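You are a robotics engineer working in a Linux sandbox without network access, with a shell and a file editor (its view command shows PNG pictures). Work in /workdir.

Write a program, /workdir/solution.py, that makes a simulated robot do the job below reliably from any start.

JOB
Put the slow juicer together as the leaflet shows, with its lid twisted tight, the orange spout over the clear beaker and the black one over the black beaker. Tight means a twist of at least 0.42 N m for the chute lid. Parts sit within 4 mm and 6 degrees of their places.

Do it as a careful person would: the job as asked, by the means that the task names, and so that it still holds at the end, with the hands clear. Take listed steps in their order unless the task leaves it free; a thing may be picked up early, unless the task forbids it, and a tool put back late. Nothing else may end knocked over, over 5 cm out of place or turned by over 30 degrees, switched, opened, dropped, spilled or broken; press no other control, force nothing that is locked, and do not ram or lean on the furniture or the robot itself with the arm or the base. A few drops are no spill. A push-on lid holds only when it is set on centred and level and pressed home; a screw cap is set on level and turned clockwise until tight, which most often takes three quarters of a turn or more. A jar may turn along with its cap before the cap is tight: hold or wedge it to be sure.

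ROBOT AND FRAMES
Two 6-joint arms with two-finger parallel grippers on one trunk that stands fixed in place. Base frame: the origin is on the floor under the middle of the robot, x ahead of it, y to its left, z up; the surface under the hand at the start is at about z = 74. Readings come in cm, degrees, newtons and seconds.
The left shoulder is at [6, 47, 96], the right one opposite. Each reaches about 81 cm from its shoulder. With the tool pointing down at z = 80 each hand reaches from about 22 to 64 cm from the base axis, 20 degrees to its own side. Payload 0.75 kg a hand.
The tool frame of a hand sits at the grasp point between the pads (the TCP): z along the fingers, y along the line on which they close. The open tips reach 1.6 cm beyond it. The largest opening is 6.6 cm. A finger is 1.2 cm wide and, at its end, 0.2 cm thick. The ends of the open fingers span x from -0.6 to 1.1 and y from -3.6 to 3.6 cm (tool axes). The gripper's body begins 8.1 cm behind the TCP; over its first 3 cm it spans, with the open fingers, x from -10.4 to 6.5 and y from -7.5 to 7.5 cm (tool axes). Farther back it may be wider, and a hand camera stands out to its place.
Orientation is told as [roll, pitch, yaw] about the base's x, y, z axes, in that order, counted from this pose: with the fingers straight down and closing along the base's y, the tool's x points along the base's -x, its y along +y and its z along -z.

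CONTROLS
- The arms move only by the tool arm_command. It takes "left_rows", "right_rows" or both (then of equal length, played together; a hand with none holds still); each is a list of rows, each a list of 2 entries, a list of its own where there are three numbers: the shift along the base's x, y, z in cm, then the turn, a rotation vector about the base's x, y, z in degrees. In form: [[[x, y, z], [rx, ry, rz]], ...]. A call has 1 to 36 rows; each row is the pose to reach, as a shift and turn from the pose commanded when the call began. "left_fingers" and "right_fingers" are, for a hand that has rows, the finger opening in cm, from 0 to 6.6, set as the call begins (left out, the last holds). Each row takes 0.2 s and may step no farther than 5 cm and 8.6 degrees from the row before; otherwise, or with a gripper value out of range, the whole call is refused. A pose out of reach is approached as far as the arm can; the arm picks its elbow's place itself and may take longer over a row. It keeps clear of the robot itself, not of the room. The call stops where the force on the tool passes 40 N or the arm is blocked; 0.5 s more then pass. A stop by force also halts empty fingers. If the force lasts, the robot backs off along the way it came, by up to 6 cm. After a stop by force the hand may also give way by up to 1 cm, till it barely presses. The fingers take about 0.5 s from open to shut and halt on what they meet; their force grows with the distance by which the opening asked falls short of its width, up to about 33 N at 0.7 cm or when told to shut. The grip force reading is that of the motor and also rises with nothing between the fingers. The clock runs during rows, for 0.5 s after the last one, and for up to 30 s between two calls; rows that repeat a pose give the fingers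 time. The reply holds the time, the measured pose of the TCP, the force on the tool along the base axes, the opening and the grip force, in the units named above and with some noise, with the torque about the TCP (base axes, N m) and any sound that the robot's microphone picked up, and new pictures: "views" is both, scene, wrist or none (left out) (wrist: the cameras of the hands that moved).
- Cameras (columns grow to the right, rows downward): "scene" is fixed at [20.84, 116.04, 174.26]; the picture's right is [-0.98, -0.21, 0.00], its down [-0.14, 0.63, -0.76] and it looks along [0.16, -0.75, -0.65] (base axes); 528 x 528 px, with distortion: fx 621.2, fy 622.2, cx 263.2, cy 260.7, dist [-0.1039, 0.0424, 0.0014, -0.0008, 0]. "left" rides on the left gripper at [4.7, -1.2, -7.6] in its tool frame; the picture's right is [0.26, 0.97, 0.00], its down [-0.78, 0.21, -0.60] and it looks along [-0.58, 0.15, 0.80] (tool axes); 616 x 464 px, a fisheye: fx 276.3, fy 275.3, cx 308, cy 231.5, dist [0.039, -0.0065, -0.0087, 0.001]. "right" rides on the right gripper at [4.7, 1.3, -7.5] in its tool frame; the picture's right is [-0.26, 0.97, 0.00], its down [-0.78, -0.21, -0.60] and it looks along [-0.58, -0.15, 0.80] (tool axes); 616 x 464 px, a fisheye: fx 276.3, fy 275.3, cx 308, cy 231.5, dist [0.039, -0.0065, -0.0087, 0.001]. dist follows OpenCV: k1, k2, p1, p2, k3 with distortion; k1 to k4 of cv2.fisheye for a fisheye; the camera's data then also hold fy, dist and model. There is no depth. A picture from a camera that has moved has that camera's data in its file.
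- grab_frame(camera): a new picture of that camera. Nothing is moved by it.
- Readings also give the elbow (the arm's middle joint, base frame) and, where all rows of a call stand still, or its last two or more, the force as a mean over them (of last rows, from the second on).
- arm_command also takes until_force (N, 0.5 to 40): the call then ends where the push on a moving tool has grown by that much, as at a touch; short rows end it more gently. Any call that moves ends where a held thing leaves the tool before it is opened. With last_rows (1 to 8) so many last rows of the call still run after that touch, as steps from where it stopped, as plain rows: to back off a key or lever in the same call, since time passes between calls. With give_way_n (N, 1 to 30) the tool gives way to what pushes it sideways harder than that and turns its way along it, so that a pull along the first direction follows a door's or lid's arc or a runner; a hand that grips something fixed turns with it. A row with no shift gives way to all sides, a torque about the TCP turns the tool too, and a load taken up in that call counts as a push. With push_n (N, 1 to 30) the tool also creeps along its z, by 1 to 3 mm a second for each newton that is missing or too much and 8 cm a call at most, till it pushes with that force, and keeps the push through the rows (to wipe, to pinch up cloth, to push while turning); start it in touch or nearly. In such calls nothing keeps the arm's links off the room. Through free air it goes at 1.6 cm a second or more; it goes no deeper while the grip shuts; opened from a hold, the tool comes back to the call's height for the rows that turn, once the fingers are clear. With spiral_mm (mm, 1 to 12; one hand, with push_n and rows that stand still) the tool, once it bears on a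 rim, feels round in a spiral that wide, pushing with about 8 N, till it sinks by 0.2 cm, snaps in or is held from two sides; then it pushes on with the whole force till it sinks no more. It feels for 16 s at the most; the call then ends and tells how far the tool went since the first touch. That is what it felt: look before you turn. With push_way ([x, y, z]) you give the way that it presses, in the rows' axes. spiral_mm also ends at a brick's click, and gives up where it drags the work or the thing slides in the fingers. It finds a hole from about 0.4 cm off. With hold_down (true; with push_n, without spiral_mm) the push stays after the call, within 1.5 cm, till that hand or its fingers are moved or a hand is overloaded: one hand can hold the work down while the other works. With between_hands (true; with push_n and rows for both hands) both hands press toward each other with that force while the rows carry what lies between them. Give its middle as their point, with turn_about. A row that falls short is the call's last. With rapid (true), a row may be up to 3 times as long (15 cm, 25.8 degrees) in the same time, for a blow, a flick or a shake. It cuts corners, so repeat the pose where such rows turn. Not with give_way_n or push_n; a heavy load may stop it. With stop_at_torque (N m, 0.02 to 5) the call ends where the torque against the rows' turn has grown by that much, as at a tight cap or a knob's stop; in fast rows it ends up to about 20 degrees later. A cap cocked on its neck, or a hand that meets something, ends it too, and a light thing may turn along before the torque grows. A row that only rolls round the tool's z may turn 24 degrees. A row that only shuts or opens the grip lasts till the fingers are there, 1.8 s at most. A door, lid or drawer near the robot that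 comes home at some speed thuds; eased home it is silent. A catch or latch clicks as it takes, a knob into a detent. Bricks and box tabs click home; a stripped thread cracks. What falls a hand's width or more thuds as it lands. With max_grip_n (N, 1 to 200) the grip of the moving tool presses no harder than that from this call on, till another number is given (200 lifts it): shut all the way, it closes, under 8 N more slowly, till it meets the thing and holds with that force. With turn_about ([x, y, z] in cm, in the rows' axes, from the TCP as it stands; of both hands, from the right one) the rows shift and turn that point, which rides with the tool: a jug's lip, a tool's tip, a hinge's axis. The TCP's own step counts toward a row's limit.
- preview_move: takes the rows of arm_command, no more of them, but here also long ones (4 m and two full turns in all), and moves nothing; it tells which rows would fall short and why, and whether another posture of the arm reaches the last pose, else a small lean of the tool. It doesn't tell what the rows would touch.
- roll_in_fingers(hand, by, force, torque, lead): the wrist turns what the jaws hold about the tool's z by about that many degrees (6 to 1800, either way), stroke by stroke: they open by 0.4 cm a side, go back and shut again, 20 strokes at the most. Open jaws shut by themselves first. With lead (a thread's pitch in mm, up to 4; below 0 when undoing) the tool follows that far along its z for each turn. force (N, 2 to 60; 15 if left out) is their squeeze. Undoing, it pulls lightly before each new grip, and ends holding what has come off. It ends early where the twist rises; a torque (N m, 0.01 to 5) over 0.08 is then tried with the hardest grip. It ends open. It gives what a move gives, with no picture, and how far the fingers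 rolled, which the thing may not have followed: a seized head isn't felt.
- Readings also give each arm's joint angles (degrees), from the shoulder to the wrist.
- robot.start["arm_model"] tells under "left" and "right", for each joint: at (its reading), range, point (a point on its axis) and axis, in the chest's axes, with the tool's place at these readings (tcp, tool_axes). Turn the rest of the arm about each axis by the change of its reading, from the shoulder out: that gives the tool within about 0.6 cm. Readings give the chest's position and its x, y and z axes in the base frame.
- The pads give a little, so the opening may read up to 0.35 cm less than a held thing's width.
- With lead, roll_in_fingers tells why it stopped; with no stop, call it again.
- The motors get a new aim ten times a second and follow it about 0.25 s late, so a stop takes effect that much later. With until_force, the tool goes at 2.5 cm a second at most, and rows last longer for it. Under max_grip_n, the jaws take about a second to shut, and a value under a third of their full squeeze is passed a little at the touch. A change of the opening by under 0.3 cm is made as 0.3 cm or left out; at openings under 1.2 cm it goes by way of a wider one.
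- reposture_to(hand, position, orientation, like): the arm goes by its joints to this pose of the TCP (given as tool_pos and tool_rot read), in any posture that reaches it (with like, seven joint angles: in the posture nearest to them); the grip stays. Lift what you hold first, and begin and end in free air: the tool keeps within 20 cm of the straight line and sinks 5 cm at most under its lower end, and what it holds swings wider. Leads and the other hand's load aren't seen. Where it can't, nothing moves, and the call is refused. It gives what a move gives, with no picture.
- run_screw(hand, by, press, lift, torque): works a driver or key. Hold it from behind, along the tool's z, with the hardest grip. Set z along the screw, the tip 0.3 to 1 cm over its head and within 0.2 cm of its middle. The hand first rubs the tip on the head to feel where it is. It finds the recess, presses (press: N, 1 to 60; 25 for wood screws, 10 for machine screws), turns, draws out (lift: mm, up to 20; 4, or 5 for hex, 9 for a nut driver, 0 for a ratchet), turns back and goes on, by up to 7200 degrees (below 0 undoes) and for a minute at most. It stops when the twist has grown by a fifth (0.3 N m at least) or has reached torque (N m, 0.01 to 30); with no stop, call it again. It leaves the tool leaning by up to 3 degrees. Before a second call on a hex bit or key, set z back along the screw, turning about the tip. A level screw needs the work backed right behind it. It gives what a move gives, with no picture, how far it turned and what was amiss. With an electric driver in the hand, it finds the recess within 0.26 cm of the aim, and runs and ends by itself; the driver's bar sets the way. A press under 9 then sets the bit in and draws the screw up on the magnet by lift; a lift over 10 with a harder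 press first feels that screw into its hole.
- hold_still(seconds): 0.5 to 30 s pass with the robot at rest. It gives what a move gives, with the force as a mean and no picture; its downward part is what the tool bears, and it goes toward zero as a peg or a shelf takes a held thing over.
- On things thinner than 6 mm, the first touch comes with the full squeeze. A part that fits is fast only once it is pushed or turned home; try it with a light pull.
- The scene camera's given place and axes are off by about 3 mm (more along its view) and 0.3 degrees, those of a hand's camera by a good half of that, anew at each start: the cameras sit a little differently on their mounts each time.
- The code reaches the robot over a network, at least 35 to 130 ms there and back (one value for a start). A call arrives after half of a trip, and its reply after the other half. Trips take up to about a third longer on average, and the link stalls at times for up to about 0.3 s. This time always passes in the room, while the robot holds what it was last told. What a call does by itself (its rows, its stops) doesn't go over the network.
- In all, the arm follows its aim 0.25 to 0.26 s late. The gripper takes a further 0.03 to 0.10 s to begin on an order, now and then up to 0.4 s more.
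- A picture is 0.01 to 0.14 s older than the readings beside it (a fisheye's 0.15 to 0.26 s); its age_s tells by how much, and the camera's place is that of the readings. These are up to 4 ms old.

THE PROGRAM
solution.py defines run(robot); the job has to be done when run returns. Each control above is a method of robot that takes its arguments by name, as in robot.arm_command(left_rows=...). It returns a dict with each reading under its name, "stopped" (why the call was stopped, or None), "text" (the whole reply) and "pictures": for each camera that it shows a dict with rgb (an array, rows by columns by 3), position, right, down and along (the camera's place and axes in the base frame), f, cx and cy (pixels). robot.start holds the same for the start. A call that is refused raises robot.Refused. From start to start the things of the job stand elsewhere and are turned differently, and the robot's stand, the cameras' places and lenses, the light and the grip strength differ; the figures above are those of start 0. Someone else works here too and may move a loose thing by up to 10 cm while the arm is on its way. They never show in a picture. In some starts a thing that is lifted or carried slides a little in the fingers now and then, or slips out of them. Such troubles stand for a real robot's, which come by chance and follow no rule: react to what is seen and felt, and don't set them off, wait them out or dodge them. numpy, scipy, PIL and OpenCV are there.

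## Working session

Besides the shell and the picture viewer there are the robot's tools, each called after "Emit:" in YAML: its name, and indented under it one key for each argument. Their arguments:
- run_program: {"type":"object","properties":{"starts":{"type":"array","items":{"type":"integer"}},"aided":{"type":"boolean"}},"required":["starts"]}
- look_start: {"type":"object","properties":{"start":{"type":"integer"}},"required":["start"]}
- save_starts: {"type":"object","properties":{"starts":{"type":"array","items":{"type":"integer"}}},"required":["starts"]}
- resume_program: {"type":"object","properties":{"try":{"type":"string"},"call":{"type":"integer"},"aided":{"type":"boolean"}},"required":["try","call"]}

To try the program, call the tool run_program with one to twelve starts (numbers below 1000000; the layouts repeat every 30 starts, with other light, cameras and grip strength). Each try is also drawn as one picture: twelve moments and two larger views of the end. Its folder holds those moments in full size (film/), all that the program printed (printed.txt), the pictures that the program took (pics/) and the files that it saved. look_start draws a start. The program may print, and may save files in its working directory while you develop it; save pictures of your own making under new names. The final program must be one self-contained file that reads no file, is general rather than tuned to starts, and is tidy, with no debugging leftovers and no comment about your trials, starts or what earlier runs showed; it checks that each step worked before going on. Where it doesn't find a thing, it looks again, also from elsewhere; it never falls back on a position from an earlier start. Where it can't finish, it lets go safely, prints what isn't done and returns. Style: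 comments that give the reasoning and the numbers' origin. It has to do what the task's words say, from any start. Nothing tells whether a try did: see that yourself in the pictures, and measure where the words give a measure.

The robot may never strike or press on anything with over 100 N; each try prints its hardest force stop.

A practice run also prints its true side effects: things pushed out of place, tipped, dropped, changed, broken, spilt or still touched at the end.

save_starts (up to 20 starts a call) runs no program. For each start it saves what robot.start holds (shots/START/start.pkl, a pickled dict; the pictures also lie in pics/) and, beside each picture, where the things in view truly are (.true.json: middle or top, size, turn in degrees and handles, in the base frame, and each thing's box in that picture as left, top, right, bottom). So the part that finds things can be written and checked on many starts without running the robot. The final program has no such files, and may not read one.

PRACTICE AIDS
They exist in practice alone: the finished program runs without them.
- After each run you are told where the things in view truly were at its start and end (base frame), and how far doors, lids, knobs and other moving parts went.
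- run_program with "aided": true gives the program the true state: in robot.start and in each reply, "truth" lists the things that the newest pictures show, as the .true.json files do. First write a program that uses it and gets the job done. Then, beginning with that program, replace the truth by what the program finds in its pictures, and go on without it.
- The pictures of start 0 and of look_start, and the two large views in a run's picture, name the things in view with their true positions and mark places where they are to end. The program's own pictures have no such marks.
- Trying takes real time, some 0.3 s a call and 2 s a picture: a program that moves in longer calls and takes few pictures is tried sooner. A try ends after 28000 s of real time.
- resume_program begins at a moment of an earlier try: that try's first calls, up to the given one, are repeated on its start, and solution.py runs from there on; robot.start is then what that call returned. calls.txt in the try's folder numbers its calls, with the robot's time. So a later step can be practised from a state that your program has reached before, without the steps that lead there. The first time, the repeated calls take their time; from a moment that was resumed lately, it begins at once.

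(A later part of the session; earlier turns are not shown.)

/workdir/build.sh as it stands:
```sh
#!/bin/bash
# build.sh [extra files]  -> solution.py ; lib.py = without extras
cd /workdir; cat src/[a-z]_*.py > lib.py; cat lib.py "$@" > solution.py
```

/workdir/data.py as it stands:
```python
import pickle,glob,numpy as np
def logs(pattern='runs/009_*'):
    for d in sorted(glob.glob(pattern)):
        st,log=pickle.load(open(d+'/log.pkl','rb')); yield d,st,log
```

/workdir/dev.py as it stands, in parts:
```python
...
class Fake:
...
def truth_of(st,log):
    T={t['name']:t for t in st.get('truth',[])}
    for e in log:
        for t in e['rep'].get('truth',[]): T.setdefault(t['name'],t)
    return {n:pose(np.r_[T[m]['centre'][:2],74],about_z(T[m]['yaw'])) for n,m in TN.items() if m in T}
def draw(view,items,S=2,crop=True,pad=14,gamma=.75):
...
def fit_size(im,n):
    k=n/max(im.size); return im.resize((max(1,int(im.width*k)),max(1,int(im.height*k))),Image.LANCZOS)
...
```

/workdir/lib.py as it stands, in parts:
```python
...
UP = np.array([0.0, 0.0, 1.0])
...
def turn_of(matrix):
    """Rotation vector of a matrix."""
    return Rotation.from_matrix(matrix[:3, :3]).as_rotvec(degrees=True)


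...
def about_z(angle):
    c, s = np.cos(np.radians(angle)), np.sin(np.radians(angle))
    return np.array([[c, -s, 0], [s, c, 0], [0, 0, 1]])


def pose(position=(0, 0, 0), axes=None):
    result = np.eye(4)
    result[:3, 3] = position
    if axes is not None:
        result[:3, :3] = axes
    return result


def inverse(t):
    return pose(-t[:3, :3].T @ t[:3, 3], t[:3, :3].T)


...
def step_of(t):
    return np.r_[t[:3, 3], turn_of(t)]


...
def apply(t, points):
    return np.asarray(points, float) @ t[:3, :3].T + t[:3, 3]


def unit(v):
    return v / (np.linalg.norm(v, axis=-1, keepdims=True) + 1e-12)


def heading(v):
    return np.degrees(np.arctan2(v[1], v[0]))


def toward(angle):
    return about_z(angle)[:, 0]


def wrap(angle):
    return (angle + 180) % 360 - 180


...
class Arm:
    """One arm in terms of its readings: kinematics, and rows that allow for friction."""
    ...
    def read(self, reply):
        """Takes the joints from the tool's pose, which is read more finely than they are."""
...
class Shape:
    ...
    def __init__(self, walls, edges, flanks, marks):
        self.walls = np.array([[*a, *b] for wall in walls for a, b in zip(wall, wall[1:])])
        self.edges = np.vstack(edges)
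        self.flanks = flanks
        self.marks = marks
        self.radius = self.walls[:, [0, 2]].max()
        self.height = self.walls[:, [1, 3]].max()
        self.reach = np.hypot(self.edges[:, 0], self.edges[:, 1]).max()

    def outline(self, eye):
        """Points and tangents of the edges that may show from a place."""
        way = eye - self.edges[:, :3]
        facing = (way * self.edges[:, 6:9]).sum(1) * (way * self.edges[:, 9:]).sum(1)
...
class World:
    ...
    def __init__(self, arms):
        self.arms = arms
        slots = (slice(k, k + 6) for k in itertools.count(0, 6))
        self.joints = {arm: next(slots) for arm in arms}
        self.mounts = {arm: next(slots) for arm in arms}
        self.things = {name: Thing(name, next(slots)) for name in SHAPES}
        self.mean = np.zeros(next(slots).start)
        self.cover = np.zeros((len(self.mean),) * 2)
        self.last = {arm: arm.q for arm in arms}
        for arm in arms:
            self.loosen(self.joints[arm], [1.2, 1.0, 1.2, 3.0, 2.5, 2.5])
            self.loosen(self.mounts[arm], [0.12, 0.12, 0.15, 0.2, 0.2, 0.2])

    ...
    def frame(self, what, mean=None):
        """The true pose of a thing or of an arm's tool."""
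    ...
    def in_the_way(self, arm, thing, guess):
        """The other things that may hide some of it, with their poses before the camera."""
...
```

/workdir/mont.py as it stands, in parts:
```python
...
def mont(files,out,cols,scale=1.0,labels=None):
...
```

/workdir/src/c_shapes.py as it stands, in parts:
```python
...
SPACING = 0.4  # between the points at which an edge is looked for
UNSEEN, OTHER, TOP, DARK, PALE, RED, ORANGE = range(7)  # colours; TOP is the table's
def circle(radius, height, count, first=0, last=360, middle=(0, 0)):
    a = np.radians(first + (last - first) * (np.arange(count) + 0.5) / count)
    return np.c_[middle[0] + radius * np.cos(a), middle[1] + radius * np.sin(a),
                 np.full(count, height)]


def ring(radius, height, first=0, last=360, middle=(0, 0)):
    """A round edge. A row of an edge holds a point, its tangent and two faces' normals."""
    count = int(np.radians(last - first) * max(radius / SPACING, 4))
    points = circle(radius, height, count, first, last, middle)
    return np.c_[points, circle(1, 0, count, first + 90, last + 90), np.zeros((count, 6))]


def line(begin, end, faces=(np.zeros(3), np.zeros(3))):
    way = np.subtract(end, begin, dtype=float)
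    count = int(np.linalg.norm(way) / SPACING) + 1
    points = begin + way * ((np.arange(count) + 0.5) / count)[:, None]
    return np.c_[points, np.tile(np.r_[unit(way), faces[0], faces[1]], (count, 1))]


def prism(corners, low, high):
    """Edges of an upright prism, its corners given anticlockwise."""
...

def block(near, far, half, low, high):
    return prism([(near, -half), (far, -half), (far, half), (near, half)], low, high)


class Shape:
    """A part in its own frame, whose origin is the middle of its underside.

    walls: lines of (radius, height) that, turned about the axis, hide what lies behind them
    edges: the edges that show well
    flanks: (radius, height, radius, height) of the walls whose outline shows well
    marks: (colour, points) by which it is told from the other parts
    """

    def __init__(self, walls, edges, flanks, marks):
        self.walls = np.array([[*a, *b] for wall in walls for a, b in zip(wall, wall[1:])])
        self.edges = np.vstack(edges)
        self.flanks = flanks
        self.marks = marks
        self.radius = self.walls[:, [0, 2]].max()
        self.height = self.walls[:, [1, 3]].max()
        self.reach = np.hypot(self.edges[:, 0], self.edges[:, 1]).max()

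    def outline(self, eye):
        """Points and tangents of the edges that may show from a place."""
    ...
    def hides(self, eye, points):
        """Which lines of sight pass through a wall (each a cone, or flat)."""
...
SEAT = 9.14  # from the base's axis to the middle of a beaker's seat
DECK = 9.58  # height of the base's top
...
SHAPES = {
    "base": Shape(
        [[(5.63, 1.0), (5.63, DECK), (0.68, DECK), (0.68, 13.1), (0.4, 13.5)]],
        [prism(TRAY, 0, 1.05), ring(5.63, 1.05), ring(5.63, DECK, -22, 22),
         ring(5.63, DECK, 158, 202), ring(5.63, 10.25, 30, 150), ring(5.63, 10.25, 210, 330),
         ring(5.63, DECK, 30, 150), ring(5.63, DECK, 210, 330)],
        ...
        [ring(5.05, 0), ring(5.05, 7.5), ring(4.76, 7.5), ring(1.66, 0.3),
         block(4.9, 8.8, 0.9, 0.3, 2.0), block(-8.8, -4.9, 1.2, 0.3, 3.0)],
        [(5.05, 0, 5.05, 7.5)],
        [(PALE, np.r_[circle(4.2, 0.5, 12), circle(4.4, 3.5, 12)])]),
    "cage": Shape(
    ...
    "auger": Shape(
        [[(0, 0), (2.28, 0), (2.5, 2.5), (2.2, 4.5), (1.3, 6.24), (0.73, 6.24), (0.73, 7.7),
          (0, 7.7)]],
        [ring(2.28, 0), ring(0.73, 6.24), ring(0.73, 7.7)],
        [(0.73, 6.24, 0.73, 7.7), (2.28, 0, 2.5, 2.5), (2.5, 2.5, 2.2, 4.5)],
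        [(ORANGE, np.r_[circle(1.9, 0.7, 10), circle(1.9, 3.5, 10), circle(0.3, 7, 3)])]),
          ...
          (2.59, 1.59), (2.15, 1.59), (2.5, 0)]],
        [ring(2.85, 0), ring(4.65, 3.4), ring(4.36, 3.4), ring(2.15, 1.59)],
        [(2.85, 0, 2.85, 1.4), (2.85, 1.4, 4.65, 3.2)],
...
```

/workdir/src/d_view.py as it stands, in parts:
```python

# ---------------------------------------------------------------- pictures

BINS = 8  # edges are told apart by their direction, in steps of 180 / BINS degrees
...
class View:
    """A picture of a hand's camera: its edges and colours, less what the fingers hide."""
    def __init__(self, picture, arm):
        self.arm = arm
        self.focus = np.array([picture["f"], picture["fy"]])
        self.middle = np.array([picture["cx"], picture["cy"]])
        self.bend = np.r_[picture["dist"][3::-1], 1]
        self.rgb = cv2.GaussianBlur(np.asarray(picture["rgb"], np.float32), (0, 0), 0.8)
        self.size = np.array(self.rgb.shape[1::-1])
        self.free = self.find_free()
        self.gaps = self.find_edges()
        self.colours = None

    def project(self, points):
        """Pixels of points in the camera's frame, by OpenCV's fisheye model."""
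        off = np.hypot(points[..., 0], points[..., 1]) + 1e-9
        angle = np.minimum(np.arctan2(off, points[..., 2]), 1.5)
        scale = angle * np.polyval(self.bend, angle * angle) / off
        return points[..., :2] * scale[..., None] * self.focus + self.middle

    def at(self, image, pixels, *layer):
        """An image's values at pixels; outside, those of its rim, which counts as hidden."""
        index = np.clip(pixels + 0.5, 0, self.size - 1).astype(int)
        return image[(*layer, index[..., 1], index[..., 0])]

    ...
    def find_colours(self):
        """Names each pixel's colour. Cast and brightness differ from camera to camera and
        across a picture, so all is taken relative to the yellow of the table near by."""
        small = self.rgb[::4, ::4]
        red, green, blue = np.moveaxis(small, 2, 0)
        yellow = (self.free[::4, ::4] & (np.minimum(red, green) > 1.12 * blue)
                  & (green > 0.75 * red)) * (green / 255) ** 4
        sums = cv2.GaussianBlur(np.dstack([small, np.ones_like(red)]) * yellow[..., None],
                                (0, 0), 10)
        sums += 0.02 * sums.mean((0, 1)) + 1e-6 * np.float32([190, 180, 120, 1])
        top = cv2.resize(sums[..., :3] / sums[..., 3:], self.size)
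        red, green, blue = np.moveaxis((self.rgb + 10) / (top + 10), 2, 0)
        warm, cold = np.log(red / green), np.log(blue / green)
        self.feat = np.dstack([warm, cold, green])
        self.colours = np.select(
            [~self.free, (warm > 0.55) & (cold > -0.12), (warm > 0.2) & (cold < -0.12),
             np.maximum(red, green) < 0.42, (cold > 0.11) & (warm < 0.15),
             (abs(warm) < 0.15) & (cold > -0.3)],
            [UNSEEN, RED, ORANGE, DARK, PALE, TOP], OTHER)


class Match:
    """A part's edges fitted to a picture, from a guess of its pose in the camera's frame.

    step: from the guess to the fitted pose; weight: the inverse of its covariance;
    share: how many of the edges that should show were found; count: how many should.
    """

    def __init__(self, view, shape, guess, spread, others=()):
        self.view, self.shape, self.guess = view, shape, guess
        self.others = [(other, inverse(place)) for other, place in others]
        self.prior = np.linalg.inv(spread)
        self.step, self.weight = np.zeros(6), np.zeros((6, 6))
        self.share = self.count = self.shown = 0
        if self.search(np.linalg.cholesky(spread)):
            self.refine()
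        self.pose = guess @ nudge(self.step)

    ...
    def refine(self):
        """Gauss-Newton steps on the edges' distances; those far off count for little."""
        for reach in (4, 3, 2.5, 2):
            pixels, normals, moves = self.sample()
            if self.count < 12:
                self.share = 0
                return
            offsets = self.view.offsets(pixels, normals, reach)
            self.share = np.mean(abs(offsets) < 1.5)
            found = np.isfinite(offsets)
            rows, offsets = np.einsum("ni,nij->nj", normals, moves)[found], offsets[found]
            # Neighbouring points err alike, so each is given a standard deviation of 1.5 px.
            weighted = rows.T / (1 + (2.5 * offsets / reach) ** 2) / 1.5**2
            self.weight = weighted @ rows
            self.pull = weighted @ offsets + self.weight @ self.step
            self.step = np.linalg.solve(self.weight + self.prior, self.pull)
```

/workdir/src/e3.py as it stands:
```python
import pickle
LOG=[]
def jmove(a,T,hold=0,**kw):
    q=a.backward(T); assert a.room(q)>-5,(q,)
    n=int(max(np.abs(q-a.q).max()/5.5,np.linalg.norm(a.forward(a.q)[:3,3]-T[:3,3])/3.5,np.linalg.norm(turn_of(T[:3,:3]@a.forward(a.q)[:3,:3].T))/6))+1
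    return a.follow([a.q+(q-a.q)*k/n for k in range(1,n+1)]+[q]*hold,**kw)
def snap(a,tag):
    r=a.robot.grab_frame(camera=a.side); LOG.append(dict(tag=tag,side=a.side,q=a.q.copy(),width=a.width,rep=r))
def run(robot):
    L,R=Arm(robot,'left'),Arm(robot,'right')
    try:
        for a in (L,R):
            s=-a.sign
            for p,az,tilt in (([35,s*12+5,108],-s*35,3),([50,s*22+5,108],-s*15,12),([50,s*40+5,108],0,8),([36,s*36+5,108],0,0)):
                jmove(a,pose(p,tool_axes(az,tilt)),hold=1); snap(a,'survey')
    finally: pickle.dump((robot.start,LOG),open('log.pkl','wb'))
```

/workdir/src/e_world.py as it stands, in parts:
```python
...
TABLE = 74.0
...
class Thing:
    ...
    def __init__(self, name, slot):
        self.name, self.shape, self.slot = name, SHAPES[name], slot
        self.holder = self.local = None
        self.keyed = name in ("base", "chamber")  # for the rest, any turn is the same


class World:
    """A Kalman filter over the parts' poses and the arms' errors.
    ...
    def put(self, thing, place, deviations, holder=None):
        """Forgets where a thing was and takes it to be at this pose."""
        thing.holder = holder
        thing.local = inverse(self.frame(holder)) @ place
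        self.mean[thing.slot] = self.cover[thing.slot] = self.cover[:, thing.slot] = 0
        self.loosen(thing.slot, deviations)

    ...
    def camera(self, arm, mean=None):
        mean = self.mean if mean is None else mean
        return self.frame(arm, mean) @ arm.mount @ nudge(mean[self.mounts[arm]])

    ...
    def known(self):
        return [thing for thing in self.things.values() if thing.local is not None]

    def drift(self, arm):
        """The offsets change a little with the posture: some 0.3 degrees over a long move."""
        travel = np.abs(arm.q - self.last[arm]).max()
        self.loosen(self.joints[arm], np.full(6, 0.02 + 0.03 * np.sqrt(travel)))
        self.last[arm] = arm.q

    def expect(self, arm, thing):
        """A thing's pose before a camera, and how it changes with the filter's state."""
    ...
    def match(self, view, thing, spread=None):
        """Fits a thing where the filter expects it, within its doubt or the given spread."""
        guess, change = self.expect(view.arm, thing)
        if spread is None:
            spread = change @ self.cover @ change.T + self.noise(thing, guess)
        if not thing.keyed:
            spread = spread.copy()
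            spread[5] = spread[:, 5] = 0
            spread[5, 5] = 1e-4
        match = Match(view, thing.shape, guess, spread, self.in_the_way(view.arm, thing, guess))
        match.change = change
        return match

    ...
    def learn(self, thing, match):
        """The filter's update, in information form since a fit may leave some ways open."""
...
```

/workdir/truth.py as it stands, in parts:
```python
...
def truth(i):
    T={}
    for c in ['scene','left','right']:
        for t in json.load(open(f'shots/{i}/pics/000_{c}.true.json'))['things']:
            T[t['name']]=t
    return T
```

View /workdir/v/a.png

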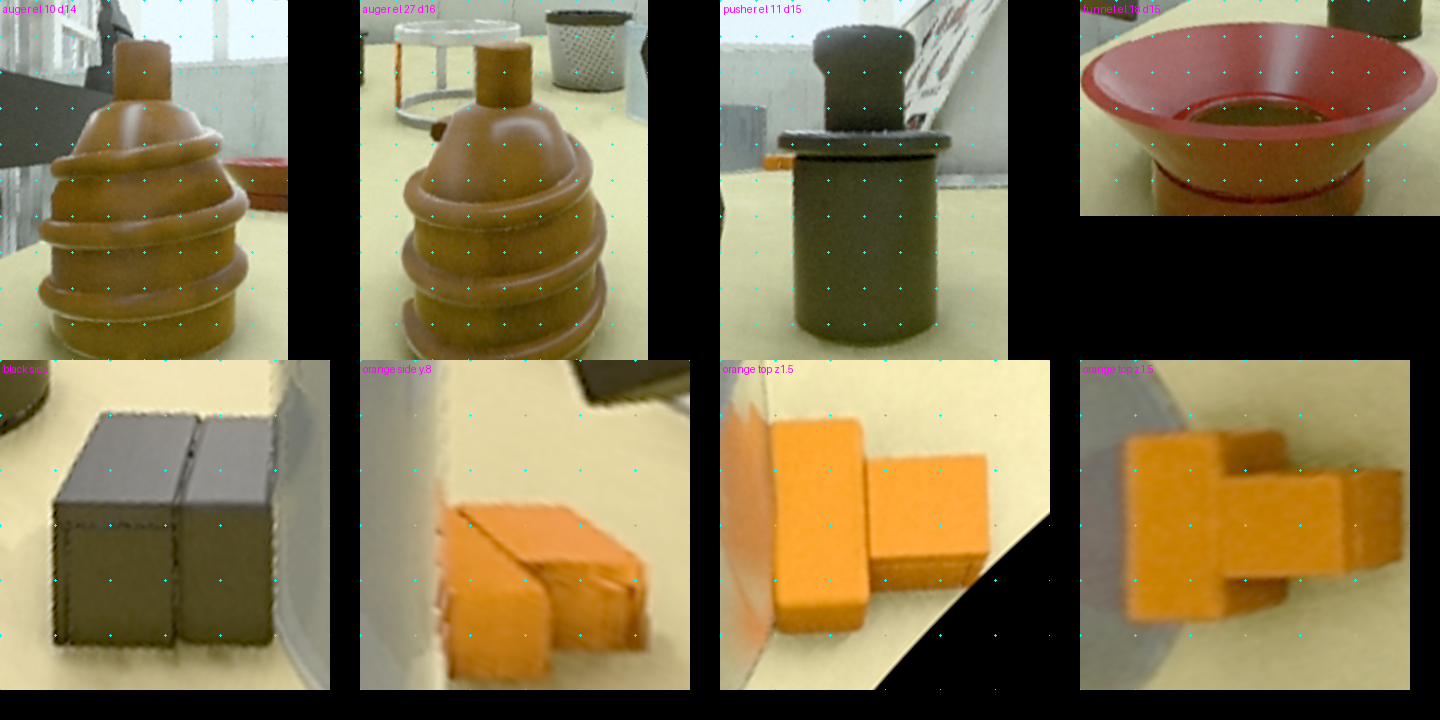

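```bash
cd /workdir; python - <<'EOF'
s=open('src/c_shapes.py').read()
s=s.replace('''def ring(radius, height, first=0, last=360, middle=(0, 0)):
    """A round edge. A row of an edge holds a point, its tangent and two faces' normals."""
    count = int(np.radians(last - first) * max(radius / SPACING, 4))
    points = circle(radius, height, count, first, last, middle)
    return np.c_[points, circle(1, 0, count, first + 90, last + 90), np.zeros((count, 6))]
''','''def ring(radius, height, first=0, last=360, faces=None):
    """A round edge. A row of an edge holds a point, its tangent and the normals of the two
    faces that meet there; if those are given (by their rise), it only counts as an outline."""
    count = int(np.radians(last - first) * max(radius / SPACING, 4))
    normals = [circle(np.cos(a), np.sin(a), count, first, last) * (faces is not None)
               for a in np.radians(faces or (0, 0))]
    return np.hstack([circle(radius, height, count, first, last),
                      circle(1, 0, count, first + 90, last + 90), *normals])
''')
s=s.replace("""         block(4.9, 8.8, 0.9, 0.3, 2.0), block(-8.8, -4.9, 1.2, 0.3, 3.0)],
        [(5.05, 0, 5.05, 7.5)],
        [(PALE, np.r_[circle(4.2, 0.5, 12), circle(4.4, 3.5, 12)])]),""","""         block(5.0, 6.6, 1.65, 0, 1.5, inner=0), block(6.6, 8.8, 0.9, 0, 1.5, inner=0),
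         block(-8.8, -5.0, 1.2, 0, 2.4, inner=1)],
        [(5.05, 0, 5.05, 7.5)],
        (PALE, np.r_[circle(4.2, 0.5, 12), circle(4.4, 3.5, 12)]),
        [(ORANGE, line((5.5, 0, 1), (8.4, 0, 1))), (DARK, line((-8.4, 0, 1.5), (-5.5, 0, 1.5)))]),""")
s=s.replace('''def block(near, far, half, low, high):
    return prism([(near, -half), (far, -half), (far, half), (near, half)], low, high)
''','''def block(first, last, half, low, high, inner):
    """Edges of a box along x, less those of the end (0 or 1) by which it is fixed."""
    edges = prism([(first, -half), (last, -half), (last, half), (first, half)], low, high)
    return edges[abs(edges[:, 0] - (first, last)[inner]) > 0.01]
''')
s=s.replace("""        [[(0, 0), (2.28, 0), (2.5, 2.5), (2.2, 4.5), (1.3, 6.24), (0.73, 6.24), (0.73, 7.7),
          (0, 7.7)]],
        [ring(2.28, 0), ring(0.73, 6.24), ring(0.73, 7.7)],
        [(0.73, 6.24, 0.73, 7.7), (2.28, 0, 2.5, 2.5), (2.5, 2.5, 2.2, 4.5)],""","""        [[(0, 0), (2.4, 0), (2.4, 3.3), (1.35, 5.9), (0.73, 6.24), (0.73, 7.7), (0, 7.7)]],
        [ring(2.4, 0), ring(0.73, 6.24), ring(0.73, 7.7), ring(2.65, 3.0, faces=(-5, 15))],
        [(0.73, 6.24, 0.73, 7.7), (2.4, 0, 2.4, 3.3), (2.4, 3.3, 1.35, 5.9)],""")
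s=s.replace("[ring(2.85, 0), ring(4.65, 3.4), ring(4.36, 3.4), ring(2.15, 1.59)]","[ring(2.85, 0), ring(4.65, 3.4), ring(2.15, 1.59)]")
import re
s=re.sub(r"\[\((colour|ORANGE|PALE|DARK|RED), ((?:np\.r_\[|circle).*)\)\]\)(,?)\n",r"(\1, \2))\3\n",s)
s=s.replace("(RED, np.r_[circle(4.2, DECK, 12), circle(2.5, DECK, 6)])),","(RED, np.r_[circle(4.2, DECK, 12), circle(2.5, DECK, 6)]),\n        [(DARK, circle(3.0, 1.0, 12, middle=(x, 0))) for x in (-SEAT, SEAT)]),")
s=s.replace('''    marks: (colour, points) by which it is told from the other parts
    """

    def __init__(self, walls, edges, flanks, marks):''','''    mark: a colour and points that have it, by which it is told from the other parts
    keys: more such marks, that tell how it is turned; without them any turn is the same
    """

    def __init__(self, walls, edges, flanks, mark, keys=()):''')
s=s.replace("        self.flanks = flanks\n        self.marks = marks\n","        self.flanks, self.mark, self.keys = flanks, mark, keys\n")
open('src/c_shapes.py','w').write(s)
s=open('src/d_view.py').read()
a=s.index("        self.feat ="); b=s.index("class Match")
s=s[:a]+'''        # The bounds lie between the values that the parts show in all kinds of light.
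        return np.select(
            [~self.free, warm > 0.68, (warm > 0.22) & (cold < -0.15), warm > 0.22,
             green < 0.44, cold > 0.07, cold > -0.3],
            [UNSEEN, RED, ORANGE, OTHER, DARK, PALE, TOP], OTHER)

    def share_of(self, colour, points):
        """The share of points (camera frame) that have a colour, and the share that show."""
        found = self.at(self.colours, self.project(points))
        shown = (found != UNSEEN).mean(-1)
        return (found == colour).mean(-1) / np.maximum(shown, 0.3), shown


'''+s[b:]
s=s.replace("self.colours = None","self.colours = self.find_colours()")
s=s.replace("""            self.share = np.mean(abs(offsets) < 1.5)
""","""            self.share = np.mean(abs(offsets) < 1.5)
            bins = np.round(np.arctan2(normals[:, 1], normals[:, 0]) * BINS / np.pi).astype(int)
            self.sharp = np.mean(self.view.at(self.view.gaps, pixels, bins % BINS) < 1.6)
""").replace("self.share = self.count = self.shown = 0","self.share = self.sharp = self.count = self.shown = 0")
open('src/d_view.py','w').write(s)
s=open('src/e_world.py').read()
s=s.replace("""        self.keyed = name in ("base", "chamber")  # for the rest, any turn is the same\n""","").replace("if not thing.keyed:","if not thing.shape.keys:")
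s+='''
    def candidates(self, view, thing):
        """The few poses on the table at which a thing's colour shows best."""
        shape, back = thing.shape, inverse(self.camera(view.arm))
        colour, points = shape.mark
        grid = np.stack(np.meshgrid(np.arange(16, 90, 0.6), np.arange(-70, 82, 0.6), [TABLE]), -1)
        worth = np.zeros(grid.shape[:3])
        near = view.share_of(colour, apply(back, grid[..., None, :] + points[::6]))[0] > 0.3
        around = circle(shape.radius + 1.3, points[:, 2].mean(), 16)
        inside, shown = view.share_of(colour, apply(back, grid[near][:, None] + points))
        outside = view.share_of(colour, apply(back, grid[near][:, None] + around))[0]
        worth[near] = (inside - 0.8 * outside) * (shown > 0.6)
        worth = cv2.GaussianBlur(worth[..., 0], (0, 0), 0.7)
        peaks = np.argwhere((worth == maximum_filter(worth, 7)) & (worth > 0.25))
        for row, column in sorted(peaks.tolist(), key=lambda p: -worth[p[0], p[1]])[:5]:
            # The base faces the robot; the chamber may be turned any way.
            turns = range(-150, -29, 5) if thing.name == "base" else range(0, 360, 8)
            places = [pose(grid[row, column, 0], about_z(a)) for a in turns if shape.keys]
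            keyed = [sum(np.prod(view.share_of(c, apply(back @ place, key[:, :3])))
                         for c, key in shape.keys) for place in places]
            if not places:
                yield pose(grid[row, column, 0])
            elif max(keyed) > 0.7:
                best = np.flatnonzero(np.array(keyed) > max(keyed) - 0.1)
                yield pose(grid[row, column, 0], about_z(heading(sum(places[k][:, 0] for k in best))))
'''
open('src/e_world.py','w').write(s)
EOF
./build.sh src/e3.py; sed -n '/^SHAPES/,/^}/p' src/c_shapes.py | grep -n "(PALE\|(RED\|(DARK\|(ORANGE" | head -20
cat > t5.py <<'EOF'
from dev import *
from data import logs
R={n:[] for n in SHAPES}; tt=0; nn=0
for k,(d,st,log) in enumerate(logs()):
    arms={s:Arm(Fake(st),s) for s in('left','right')}; W=World(list(arms.values())); T=truth_of(st,log); W0=World(list(arms.values()))
    for n in T: W.put(W.things[n],T[n],[.05,.05,.03,.1,.1,.5])
    for e in log:
        a=arms[e['side']]; a.q=e['q']; W.drift(a); v=View(e['rep']['pictures'][a.side],a)
        for th in sorted(W.known(),key=lambda t:-t.shape.reach):
            m=W.match(v,th)
            if m.shown>.4 and m.count>20 and m.share>.6: W.learn(th,m)
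        back=inverse(W0.camera(a)); nn+=1
        for n,th in W0.things.items():
            if n not in T: continue
            g=W.expect(a,W.things[n])[0]; vis=W.match(v,W.things[n]).shown; got=False; t=time.time()
            for P in W0.candidates(v,th):
                sp=np.diag([.7,.7,.7,3,3,6 if th.shape.keys else .01])**2
                m=Match(v,th.shape,back@P,sp)
                ins=v.share_of(th.shape.mark[0],apply(m.pose,th.shape.mark[1]))[0]
                pts=circle(th.shape.radius+1.0,0,24); eye=inverse(m.pose)[:3,3]; pts=pts[~th.shape.hides(eye,pts)]
                sur=v.share_of(TOP,apply(m.pose,pts))[0]
                c1,c2=(apply(x,UP*th.shape.height/2) for x in (m.pose,g)); err=np.linalg.norm(np.cross(unit(c1),c2))
                ye=abs(turn_of(inverse(g)@m.pose)[2]) if th.shape.keys else 0
                ok=err<.6 and ye<8; got|=ok and m.shown>.6
                if m.shown>.6: R[n].append((ok,m.share,m.sharp,ins,sur,err,ye,m.shown,k))
            tt+=time.time()-t
            if vis>.8 and not got: print('miss',d,n,round(vis,2))
print(tt/nn)
for n in R:
    A=np.array(R[n]); g=A[A[:,0]==1]; b=A[A[:,0]==0]; sc=lambda X:X[:,1]*X[:,2]**.5*X[:,3]**.5*X[:,4]**.5
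    print(n,len(g),len(b),'true min',g[:,1:5].min(0),'med',np.median(g[:,1:5],0),'score',np.sort(sc(g))[:4])
    for r in b[np.argsort(-sc(b))[:2]]: print('      false',r[1:],'%.2f'%sc(r[None])[0])
EOF
python t5.py
```

```text
8:        (RED, np.r_[circle(4.2, DECK, 12), circle(2.5, DECK, 6)]),
9:        [(DARK, circle(3.0, 1.0, 12, middle=(x, 0))) for x in (-SEAT, SEAT)]),
10:    "pulp beaker": beaker(DARK),
11:    "juice beaker": beaker(PALE),
15:        (ORANGE, circle(1.2, 0.8, 12))),
22:        (PALE, np.r_[circle(4.2, 0.5, 12), circle(4.4, 3.5, 12)]),
23:        [(ORANGE, line((5.5, 0, 1), (8.4, 0, 1))), (DARK, line((-8.4, 0, 1.5), (-5.5, 0, 1.5)))]),
29:        (PALE, np.r_[circle(4.2, 0.4, 12), circle(4.35, 6.1, 20)])),
35:        (DARK, circle(3.6, 6.3, 20))),
40:        (ORANGE, np.r_[circle(1.9, 0.7, 10), circle(1.9, 3.5, 10), circle(0.3, 7, 3)])),
46:        (PALE, np.r_[circle(4.8, 1.23, 16), circle(3.5, 1.23, 10)])),
52:        (RED, circle(3.9, 3.0, 20))),
58:        (DARK, np.r_[circle(1.4, 0.6, 8), circle(1.7, 5.1, 8), circle(0.7, 7.3, 4)])),
miss runs/009_start30 base 0.92
miss runs/009_start31 chamber 1.0
miss runs/009_start32 chamber 1.0
miss runs/009_start34 base 0.9
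miss runs/009_start34 cage 0.85
miss runs/009_start34 base 0.81
miss runs/009_start34 funnel 0.97
miss runs/009_start35 base 0.9
miss runs/009_start35 base 1.0
miss runs/009_start37 chamber 1.0
miss runs/009_start38 cage 1.0
miss runs/009_start39 pulp beaker 1.0
miss runs/009_start39 seal 1.0
miss runs/009_start39 chamber 1.0
miss runs/009_start39 funnel 1.0
miss runs/009_start39 cage 0.91
0.720090189576149
base 38 27 true min [0.60 0.58 0.69 0.00] med [0.88 0.91 0.94 0.17] score [0.00 0.00 0.00 0.00]
      false [0.64 0.66 0.94 0.36 0.86 4.22 1.00 2.00] 0.30
      false [ 0.64  0.67  0.89  0.36  0.19 12.07  0.91  6.00] 0.30
pulp beaker 40 317 true min [0.59 0.54 0.80 0.56] med [0.94 0.90 1.00 1.00] score [0.41 0.44 0.49 0.52]
      false [ 0.83  0.86  1.00  0.73 43.69  0.00  0.69  4.00] 0.66
      false [ 0.88  0.97  1.00  0.53 80.58  0.00  1.00  5.00] 0.63
juice beaker 24 331 true min [0.71 0.71 0.75 0.88] med [0.96 0.95 0.95 1.00] score [0.60 0.70 0.78 0.78]
      false [ 0.75  0.69  1.00  0.91 38.98  0.00  0.65  6.00] 0.59
      false [ 0.78  0.74  0.71  0.85 54.38  0.00  0.68  9.00] 0.52
seal 29 218 true min [0.84 0.81 0.92 0.62] med [1.00 0.99 1.00 1.00] score [0.61 0.76 0.79 0.82]
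      false [1.00 1.00 1.00 1.00 2.03 0.00 1.00 9.00] 1.00
      false [ 0.81  0.58  1.00  0.86 16.17  0.00  1.00  9.00] 0.57
chamber 33 166 true min [0.69 0.68 0.33 0.60] med [0.82 0.82 0.83 0.79] score [0.37 0.40 0.41 0.42]
      false [0.85 0.83 0.75 0.79 1.46 5.61 1.00 9.00] 0.60
      false [  0.75   0.66   0.90   0.64   0.51 118.86   0.65   6.00] 0.46
cage 28 365 true min [0.82 0.79 0.72 0.74] med [0.89 0.87 0.91 0.91] score [0.64 0.69 0.69 0.69]
      false [ 0.58  0.56  0.95  0.60 32.25  0.00  0.62  9.00] 0.33
      false [ 0.54  0.55  0.91  0.68 53.48  0.00  1.00  7.00] 0.32
strainer 33 350 true min [0.73 0.77 0.36 0.62] med [0.87 0.90 1.00 1.00] score [0.55 0.58 0.59 0.60]
      false [ 0.67  0.62  0.93  0.90 11.05  0.00  0.67  8.00] 0.48
      false [ 0.72  0.57  1.00  0.65 38.57  0.00  0.90  9.00] 0.44
auger 26 52 true min [0.67 0.60 0.83 0.75] med [0.80 0.78 1.00 0.94] score [0.49 0.54 0.54 0.58]
      false [0.61 0.45 0.70 1.00 1.30 0.00 0.64 8.00] 0.34
      false [ 0.62  0.50  0.48  0.89 46.30  0.00  1.00  6.00] 0.29
lid 21 331 true min [0.74 0.73 1.00 0.90] med [0.91 0.90 1.00 1.00] score [0.64 0.75 0.76 0.77]
      false [ 0.67  0.65  0.58  0.87 76.05  0.00  1.00  7.00] 0.38
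      false [ 0.70  0.61  0.54  0.86 76.00  0.00  1.00  8.00] 0.37
funnel 27 150 true min [0.73 0.80 0.75 0.88] med [0.96 0.97 1.00 1.00] score [0.57 0.75 0.75 0.81]
      false [0.96 0.96 1.00 0.90 1.30 0.00 1.00 9.00] 0.90
      false [0.77 0.71 0.50 1.00 0.84 0.00 0.92 4.00] 0.46
pusher 30 351 true min [0.83 0.65 0.85 0.50] med [0.94 0.89 1.00 1.00] score [0.54 0.67 0.81 0.81]
      false [ 0.72  0.71  0.75  0.88 18.61  0.00  1.00  5.00] 0.49
      false [ 0.70  0.67  0.72  0.90 11.22  0.00  0.73  3.00] 0.46
```

```bash
cd /workdir; python - <<'EOF'
s=open('src/d_view.py').read()
s+='''
    def likeness(self):
        """How much this looks like the part standing free: edges, colour, table all round."""
        view, (colour, points) = self.view, self.shape.mark
        if self.shown < 0.7 or self.count < 20:
            return 0.0
        inside = view.share_of(colour, apply(self.pose, points))[0]
        pixels = view.project(apply(self.pose, self.shape.edges[:, :3]))
        ways = circle(1, 0, 40)[:, :2]
        around = view.at(view.colours, pixels[(pixels @ ways.T).argmax(0)] + 4 * ways)
        self.around = (around == TOP).sum() / max((around != UNSEEN).sum(), 28)
        self.inside = inside
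        return self.share * np.sqrt(self.sharp * inside * self.around)
'''
open('src/d_view.py','w').write(s)
EOF
./build.sh src/e3.py
cat > t5.py <<'EOF'
from dev import *
from data import logs
R={n:[] for n in SHAPES}; tt=0; nn=0; FI=[]
for k,(d,st,log) in enumerate(logs()):
    arms={s:Arm(Fake(st),s) for s in('left','right')}; W=World(list(arms.values())); T=truth_of(st,log); W0=World(list(arms.values()))
    for n in T: W.put(W.things[n],T[n],[.05,.05,.03,.1,.1,.5])
    views=[]
    for rnd in (0,1):
      for i,e in enumerate(log):
        a=arms[e['side']]; a.q=e['q']; W.drift(a); v=View(e['rep']['pictures'][a.side],a)
        for th in sorted(W.known(),key=lambda t:-t.shape.reach):
            m=W.match(v,th)
            if m.shown>.4 and m.count>20 and m.share>.75: W.learn(th,m)
        if not rnd: continue
        back=inverse(W0.camera(a)); nn+=1
        for n,th in W0.things.items():
            if n not in T: continue
            g=W.expect(a,W.things[n])[0]; m0=W.match(v,W.things[n]); got=False; t=time.time()
            for P in W0.candidates(v,th):
                sp=np.diag([.8,.8,.8,3,3,8 if th.shape.keys else .01])**2
                m=Match(v,th.shape,back@P,sp); sc=m.likeness()
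                c1,c2=(apply(x,UP*th.shape.height/2) for x in (m.pose,g)); err=np.linalg.norm(np.cross(unit(c1),c2))
                ye=abs(turn_of(inverse(g)@m.pose)[2]) if th.shape.keys else 0
                ok=err<.6 and ye<8; got|=ok and sc>0
                if sc>0: 
                    R[n].append((ok,sc,m.share,m.sharp,m.inside,m.around))
                    if (not ok and sc>.45) or (ok and sc<.55): FI.append((sc,'%s %s %.2f'%('ok' if ok else 'NO',n[:7],sc),fit_size(draw(v,[m],S=3,pad=10),150)))
            tt+=time.time()-t
            if m0.shown>.8 and not got: print('miss',d[-2:],i,n,end='; ')
print(tt/nn)
for n in R:
    A=np.array(R[n]); g=A[A[:,0]==1]; b=A[A[:,0]==0]
    print(n,len(g),'true',np.percentile(g[:,1],[0,10,50]),'false',np.sort(b[:,1])[-4:])
FI.sort(key=lambda x:(x[1][:2],-x[0])); print(len(FI)); FI=FI[:20]+FI[-10:]; mont([f[2] for f in FI],'v/a.png',10,1,labels=[f[1] for f in FI])
EOF
rm v/a.png; python t5.py
```

```text
miss 30 4 base; miss 31 0 chamber; miss 32 0 chamber; miss 34 1 base; miss 34 1 cage; miss 34 3 base; miss 34 3 funnel; miss 35 0 base; miss 37 2 chamber; miss 38 5 cage; miss 39 6 cage; 0.7991028249263763
base 31 true [0.47 0.60 0.80] false [0.35 0.35 0.40 0.41]
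pulp beaker 38 true [0.40 0.59 0.93] false [0.46 0.48 0.50 0.51]
juice beaker 22 true [0.71 0.79 0.86] false [0.36 0.36 0.36 0.37]
seal 30 true [0.62 0.82 0.99] false [0.40 0.42 0.45 0.52]
chamber 29 true [0.43 0.53 0.66] false [0.23 0.43 0.50 0.59]
cage 27 true [0.66 0.74 0.80] false [0.32 0.34 0.34 0.34]
strainer 30 true [0.50 0.58 0.78] false [0.34 0.36 0.36 0.38]
auger 25 true [0.53 0.58 0.70] false [0.22 0.25 0.27 0.27]
lid 18 true [0.74 0.80 0.88] false [0.36 0.37 0.37 0.42]
funnel 28 true [0.57 0.72 0.91] false [0.18 0.19 0.22 0.43]
pusher 29 true [0.63 0.81 0.87] false [0.36 0.37 0.38 0.39]
25
```

View /workdir/v/a.png

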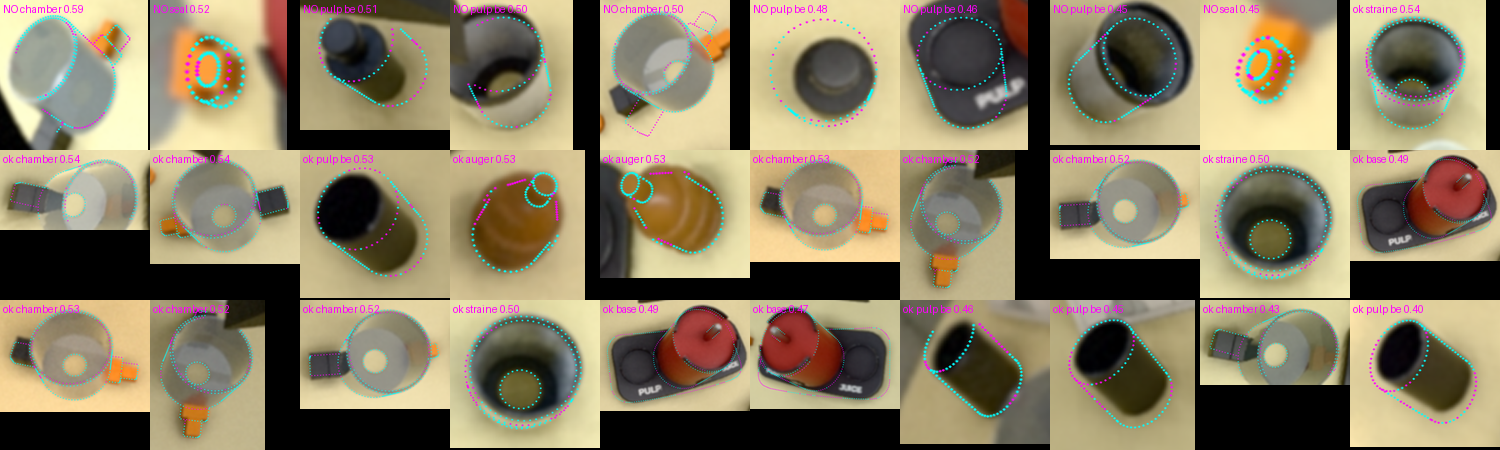

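```bash
cd /workdir
python - <<'EOF'
from truth import *
import numpy as np
for i in range(30):
    T=truth(i)
    if 'juicer leaflet' not in T or 'slow juicer base' not in T: continue
    b=np.array(T['slow juicer base']['centre']); l=T['juicer leaflet']
    far=max([(t['centre'][0]-b[0]+t['size'][1]/2) for n,t in T.items() if n not in('juicer leaflet','slow juicer base') and abs(t['centre'][1]-l['centre'][1])<25])
    print(i,b[:2],np.round(np.array(l['centre'])-b,1)[:2],l['yaw'],round(far,1),end=' | ')
EOF
python - <<'EOF'
s=open('/workdir/src/d_view.py').read()
s=s.replace("""        self.around = (around == TOP).sum() / max((around != UNSEEN).sum(), 28)
        self.inside = inside
        return self.share * np.sqrt(self.sharp * inside * self.around)
""","""        around = (around == TOP).sum() / max((around != UNSEEN).sum(), 28)
        return self.share * np.sqrt(self.sharp * inside * around)
""")
open('/workdir/src/d_view.py','w').write(s)
s=open('/workdir/src/c_shapes.py').read()
s=s.replace("(PALE, np.r_[circle(4.2, 0.5, 12), circle(4.4, 3.5, 12)]),","(PALE, np.r_[circle(4.3, 0.4, 14), circle(3.0, 0.4, 10)]),")
s=s.replace('''    keys: more such marks, that tell how it is turned; without them any turn is the same
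    """

    def __init__(self, walls, edges, flanks, mark, keys=()):''','''    keys: more such marks, that tell how it is turned; without them any turn is the same
    bulk: (x, radius, height) of upright cylinders that enclose it, if one is too coarse
    """

    def __init__(self, walls, edges, flanks, mark, keys=(), bulk=None):''')
s=s.replace("""        self.reach = np.hypot(self.edges[:, 0], self.edges[:, 1]).max()
""","""        self.reach = np.hypot(self.edges[:, 0], self.edges[:, 1]).max()
        self.bulk = bulk or [(0, self.reach, self.height)]
        self.skin = np.vstack([circle(r, z, 14, middle=(x, 0))
                               for x, r, top in self.bulk for z in (0, top)])
""")
s=s.replace("for x in (-SEAT, SEAT)]),","for x in (-SEAT, SEAT)],\n        [(0, 5.7, 10.3), (0, 0.7, 13.5), (-8, 6.8, 1.4), (0, 6.8, 1.4), (8, 6.8, 1.4)]),")
s=s.replace("(DARK, line((-8.4, 0, 1.5), (-5.5, 0, 1.5)))]),","(DARK, line((-8.4, 0, 1.5), (-5.5, 0, 1.5)))],\n        [(0, 5.05, 7.5), (5.6, 1.9, 1.5), (7.8, 1.3, 1.5), (-7.3, 1.9, 2.4)]),")
s=s.replace("circle(3.5, 1.23, 10)])),","circle(3.5, 1.23, 10)]),\n        bulk=[(0, 5.55, 1.3), (0, 2.4, 6.6)]),")
open('/workdir/src/c_shapes.py','w').write(s)
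s=open('/workdir/src/e_world.py').read()
s=s[:s.index("    def candidates")]
s+='''    def candidates(self, view, thing):
        """The few places on the table at which a thing's colour shows best."""
        back = inverse(self.camera(view.arm))
        colour, points = thing.shape.mark
        around = circle(thing.shape.radius + 1.3, points[:, 2].mean(), 16)
        near = view.share_of(colour, apply(back, GRID[:, :, None] + points[::6]))[0] > 0.3
        inside, shown = view.share_of(colour, apply(back, GRID[near][:, None] + points))
        outside = view.share_of(colour, apply(back, GRID[near][:, None] + around))[0]
        worth = np.zeros(near.shape)
        worth[near] = (inside - 0.8 * outside) * (shown > 0.6)
        worth = cv2.GaussianBlur(worth, (0, 0), 0.7)
        for other in self.known():
            if other is not thing and other.holder not in self.arms:
                for x, radius, _ in other.shape.bulk:
                    apart = np.linalg.norm(GRID - apply(self.frame(other), (x, 0, 0)), axis=2)
                    worth[apart < radius + thing.shape.radius / 2] = 0
        peaks = (worth == maximum_filter(worth, 7)) & (worth > 0.25)
        return [back @ pose(place) for place in GRID[peaks][np.argsort(-worth[peaks])[:5]]]

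    def keyed(self, view, thing, guess):
        """The guess, turned so that the keys' colours agree; the base faces the robot."""
        now = heading((self.camera(view.arm) @ guess)[:, 0])
        turns = np.arange(-160, -19, 5) if thing.name == "base" else np.arange(0, 360, 6)
        worth = np.array([sum(np.prod(view.share_of(
            colour, apply(guess @ pose(axes=about_z(a - now)), key[:, :3])))
            for colour, key in thing.shape.keys) for a in turns])
        best = heading(sum(toward(a) for a in turns[worth > worth.max() - 0.15]))
        return guess @ pose(axes=about_z(best - now))

    def spot(self, view, thing):
        """The best fit of a thing anywhere on the table in this picture, or None."""
        fits = []
        for guess in self.candidates(view, thing):
            # The colour places it to a cm across the view; the camera's pose may be degrees
            # off, which also makes the range doubtful by some per cent.
            eye = inverse(guess)[:3, 3]
            spread = np.diag([0.7, 0.7, 0.7, 3, 3, 7 if thing.shape.keys else 0.01]) ** 2
            spread[:3, :3] += np.outer(eye, eye) * 0.05**2
            for _ in range(2):
                if thing.shape.keys:
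                    guess = self.keyed(view, thing, guess)
                fit = Match(view, thing.shape, guess, spread, self.in_the_way(view.arm, thing, guess))
                guess = fit.pose
            fits.append(fit)
        return max(fits, key=Match.likeness, default=None)

    def adopt(self, view, thing, fit):
        """Takes a thing to stand on the table where it was spotted."""
        camera = self.camera(view.arm)
        place = camera @ fit.pose
        ray = place[:3, 3] - camera[:3, 3]
        foot = camera[:3, 3] + ray * (TABLE - camera[2, 3]) / ray[2]
        self.put(thing, pose(foot, about_z(heading(place[:, 0]))), FLAT + [3, 3, 0, 0, 0, 5])
        fit.guess, fit.change = self.expect(view.arm, thing)
        fit.pull = fit.weight @ step_of(inverse(fit.guess) @ fit.pose)
        self.learn(thing, fit)

    def read(self, view, wanted=()):
        """Learns from all known things that show, looks for those that are not where they were
        and for the wanted ones, and gives the fits that held, by thing."""
        self.drift(view.arm)
        fits, missed = {}, [thing for thing in wanted if thing.local is None]
        for thing in sorted(self.known(), key=lambda t: (t.holder in self.arms, -t.shape.reach)):
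            if thing.holder in self.arms and thing.holder is not view.arm:
                continue
            fit = self.match(view, thing)
            if fit.holds():
                self.learn(thing, fit)
                fits[thing] = fit
            elif thing.holder is None and (fit.shown > 0.6 or thing in wanted):
                missed.append(thing)
        while missed:
            # The likest first: it then keeps a similar part from being taken for it.
            found = {thing: self.spot(view, thing) for thing in missed}
            found = {t: fit for t, fit in found.items() if fit and fit.likeness() > 0.56}
            missed = sorted(found, key=lambda thing: found[thing].likeness())
            if missed:
                thing = missed.pop()
                self.adopt(view, thing, found[thing])
                fits[thing] = found[thing]
        self.map_table(view)
        return fits

    def map_table(self, view):
        """Notes where bare table shows."""
        pixels = view.project(apply(inverse(self.camera(view.arm)), GRID))
        self.bare |= view.at(view.colours, pixels) == TOP
'''
s=s.replace('''FLAT =''','''GRID = np.dstack(np.broadcast_arrays(*np.mgrid[16:90:0.6, -70:82:0.6], TABLE))
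FLAT =''')
s=s.replace("""        self.last = {arm: arm.q for arm in arms}
""","""        self.last = {arm: arm.q for arm in arms}
        self.bare = np.zeros(GRID.shape[:2], bool)
""")
open('/workdir/src/e_world.py','w').write(s)
s=open('/workdir/src/d_view.py').read()
s=s.replace('''    def likeness(self):''','''    def holds(self):
        """A true fit finds two thirds of its edges or more; clutter gives about half."""
        return self.count >= 25 and self.shown > 0.3 and self.share + self.sharp > 1.25

    def likeness(self):''')
open('/workdir/src/d_view.py','w').write(s)
EOF
./build.sh src/e3.py
cat > t6.py <<'EOF'
from dev import *
from data import logs
for k,(d,st,log) in enumerate(logs(sys.argv[1] if len(sys.argv)>1 else 'runs/009_*')):
    arms={s:Arm(Fake(st),s) for s in('left','right')}; W=World(list(arms.values())); T=truth_of(st,log); t=time.time()
    for e in [dict(side=s,q=arms[s].q,rep=st) for s in arms]+log:
        a=arms[e['side']]; a.q=e['q']; v=View(e['rep']['pictures'][a.side],a); f=W.read(v,list(W.things.values()))
    E={n:(W.frame(th)[:2,3]-T[n][:2,3] if th.local is not None else None) for n,th in W.things.items() if n in T}
    print(d[-2:],'%.1fs'%(time.time()-t),'missing',[n for n in E if E[n] is None],'base',E['base'],'worst',max((round(float(np.linalg.norm(e)),2),n) for n,e in E.items() if e is not None),'yaw',[round(float(wrap(heading(W.frame(W.things[n])[:,0])-heading(T[n][:,0]))),1) for n in('base','chamber') if E[n] is not None])
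EOF
echo; python t6.py
```

```text
10 [38. 13.] [24.8 27.1] -92.0 10.7 | 15 [43.  8.] [28.2 16. ] -92.0 5.8 | 
30 11.3s missing [] base [-0.03 -0.12] worst (0.56, 'juice beaker') yaw [0.0, -4.0]
31 11.8s missing [] base [0.59 0.04] worst (1.09, 'pulp beaker') yaw [-0.3, -0.8]
32 12.5s missing [] base [-0.41  0.35] worst (1.09, 'lid') yaw [0.1, 2.8]
33 12.3s missing [] base [-0.38  0.10] worst (0.9, 'lid') yaw [-0.1, 3.4]
34 12.5s missing [] base [ 0.25 -0.14] worst (0.56, 'pusher') yaw [-0.0, 1.4]
35 12.6s missing [] base [ 0.56 -0.32] worst (1.0, 'juice beaker') yaw [-0.7, 3.4]
36 10.6s missing [] base [0.87 0.08] worst (1.2, 'chamber') yaw [-0.0, -1.0]
37 12.8s missing [] base [0.53 0.44] worst (1.1, 'pulp beaker') yaw [0.3, 1.4]
38 12.0s missing [] base [-0.12 -0.13] worst (0.53, 'pusher') yaw [-0.0, 0.5]
39 12.9s missing [] base [-0.46  0.20] worst (1.0, 'lid') yaw [-0.1, -0.1]
```

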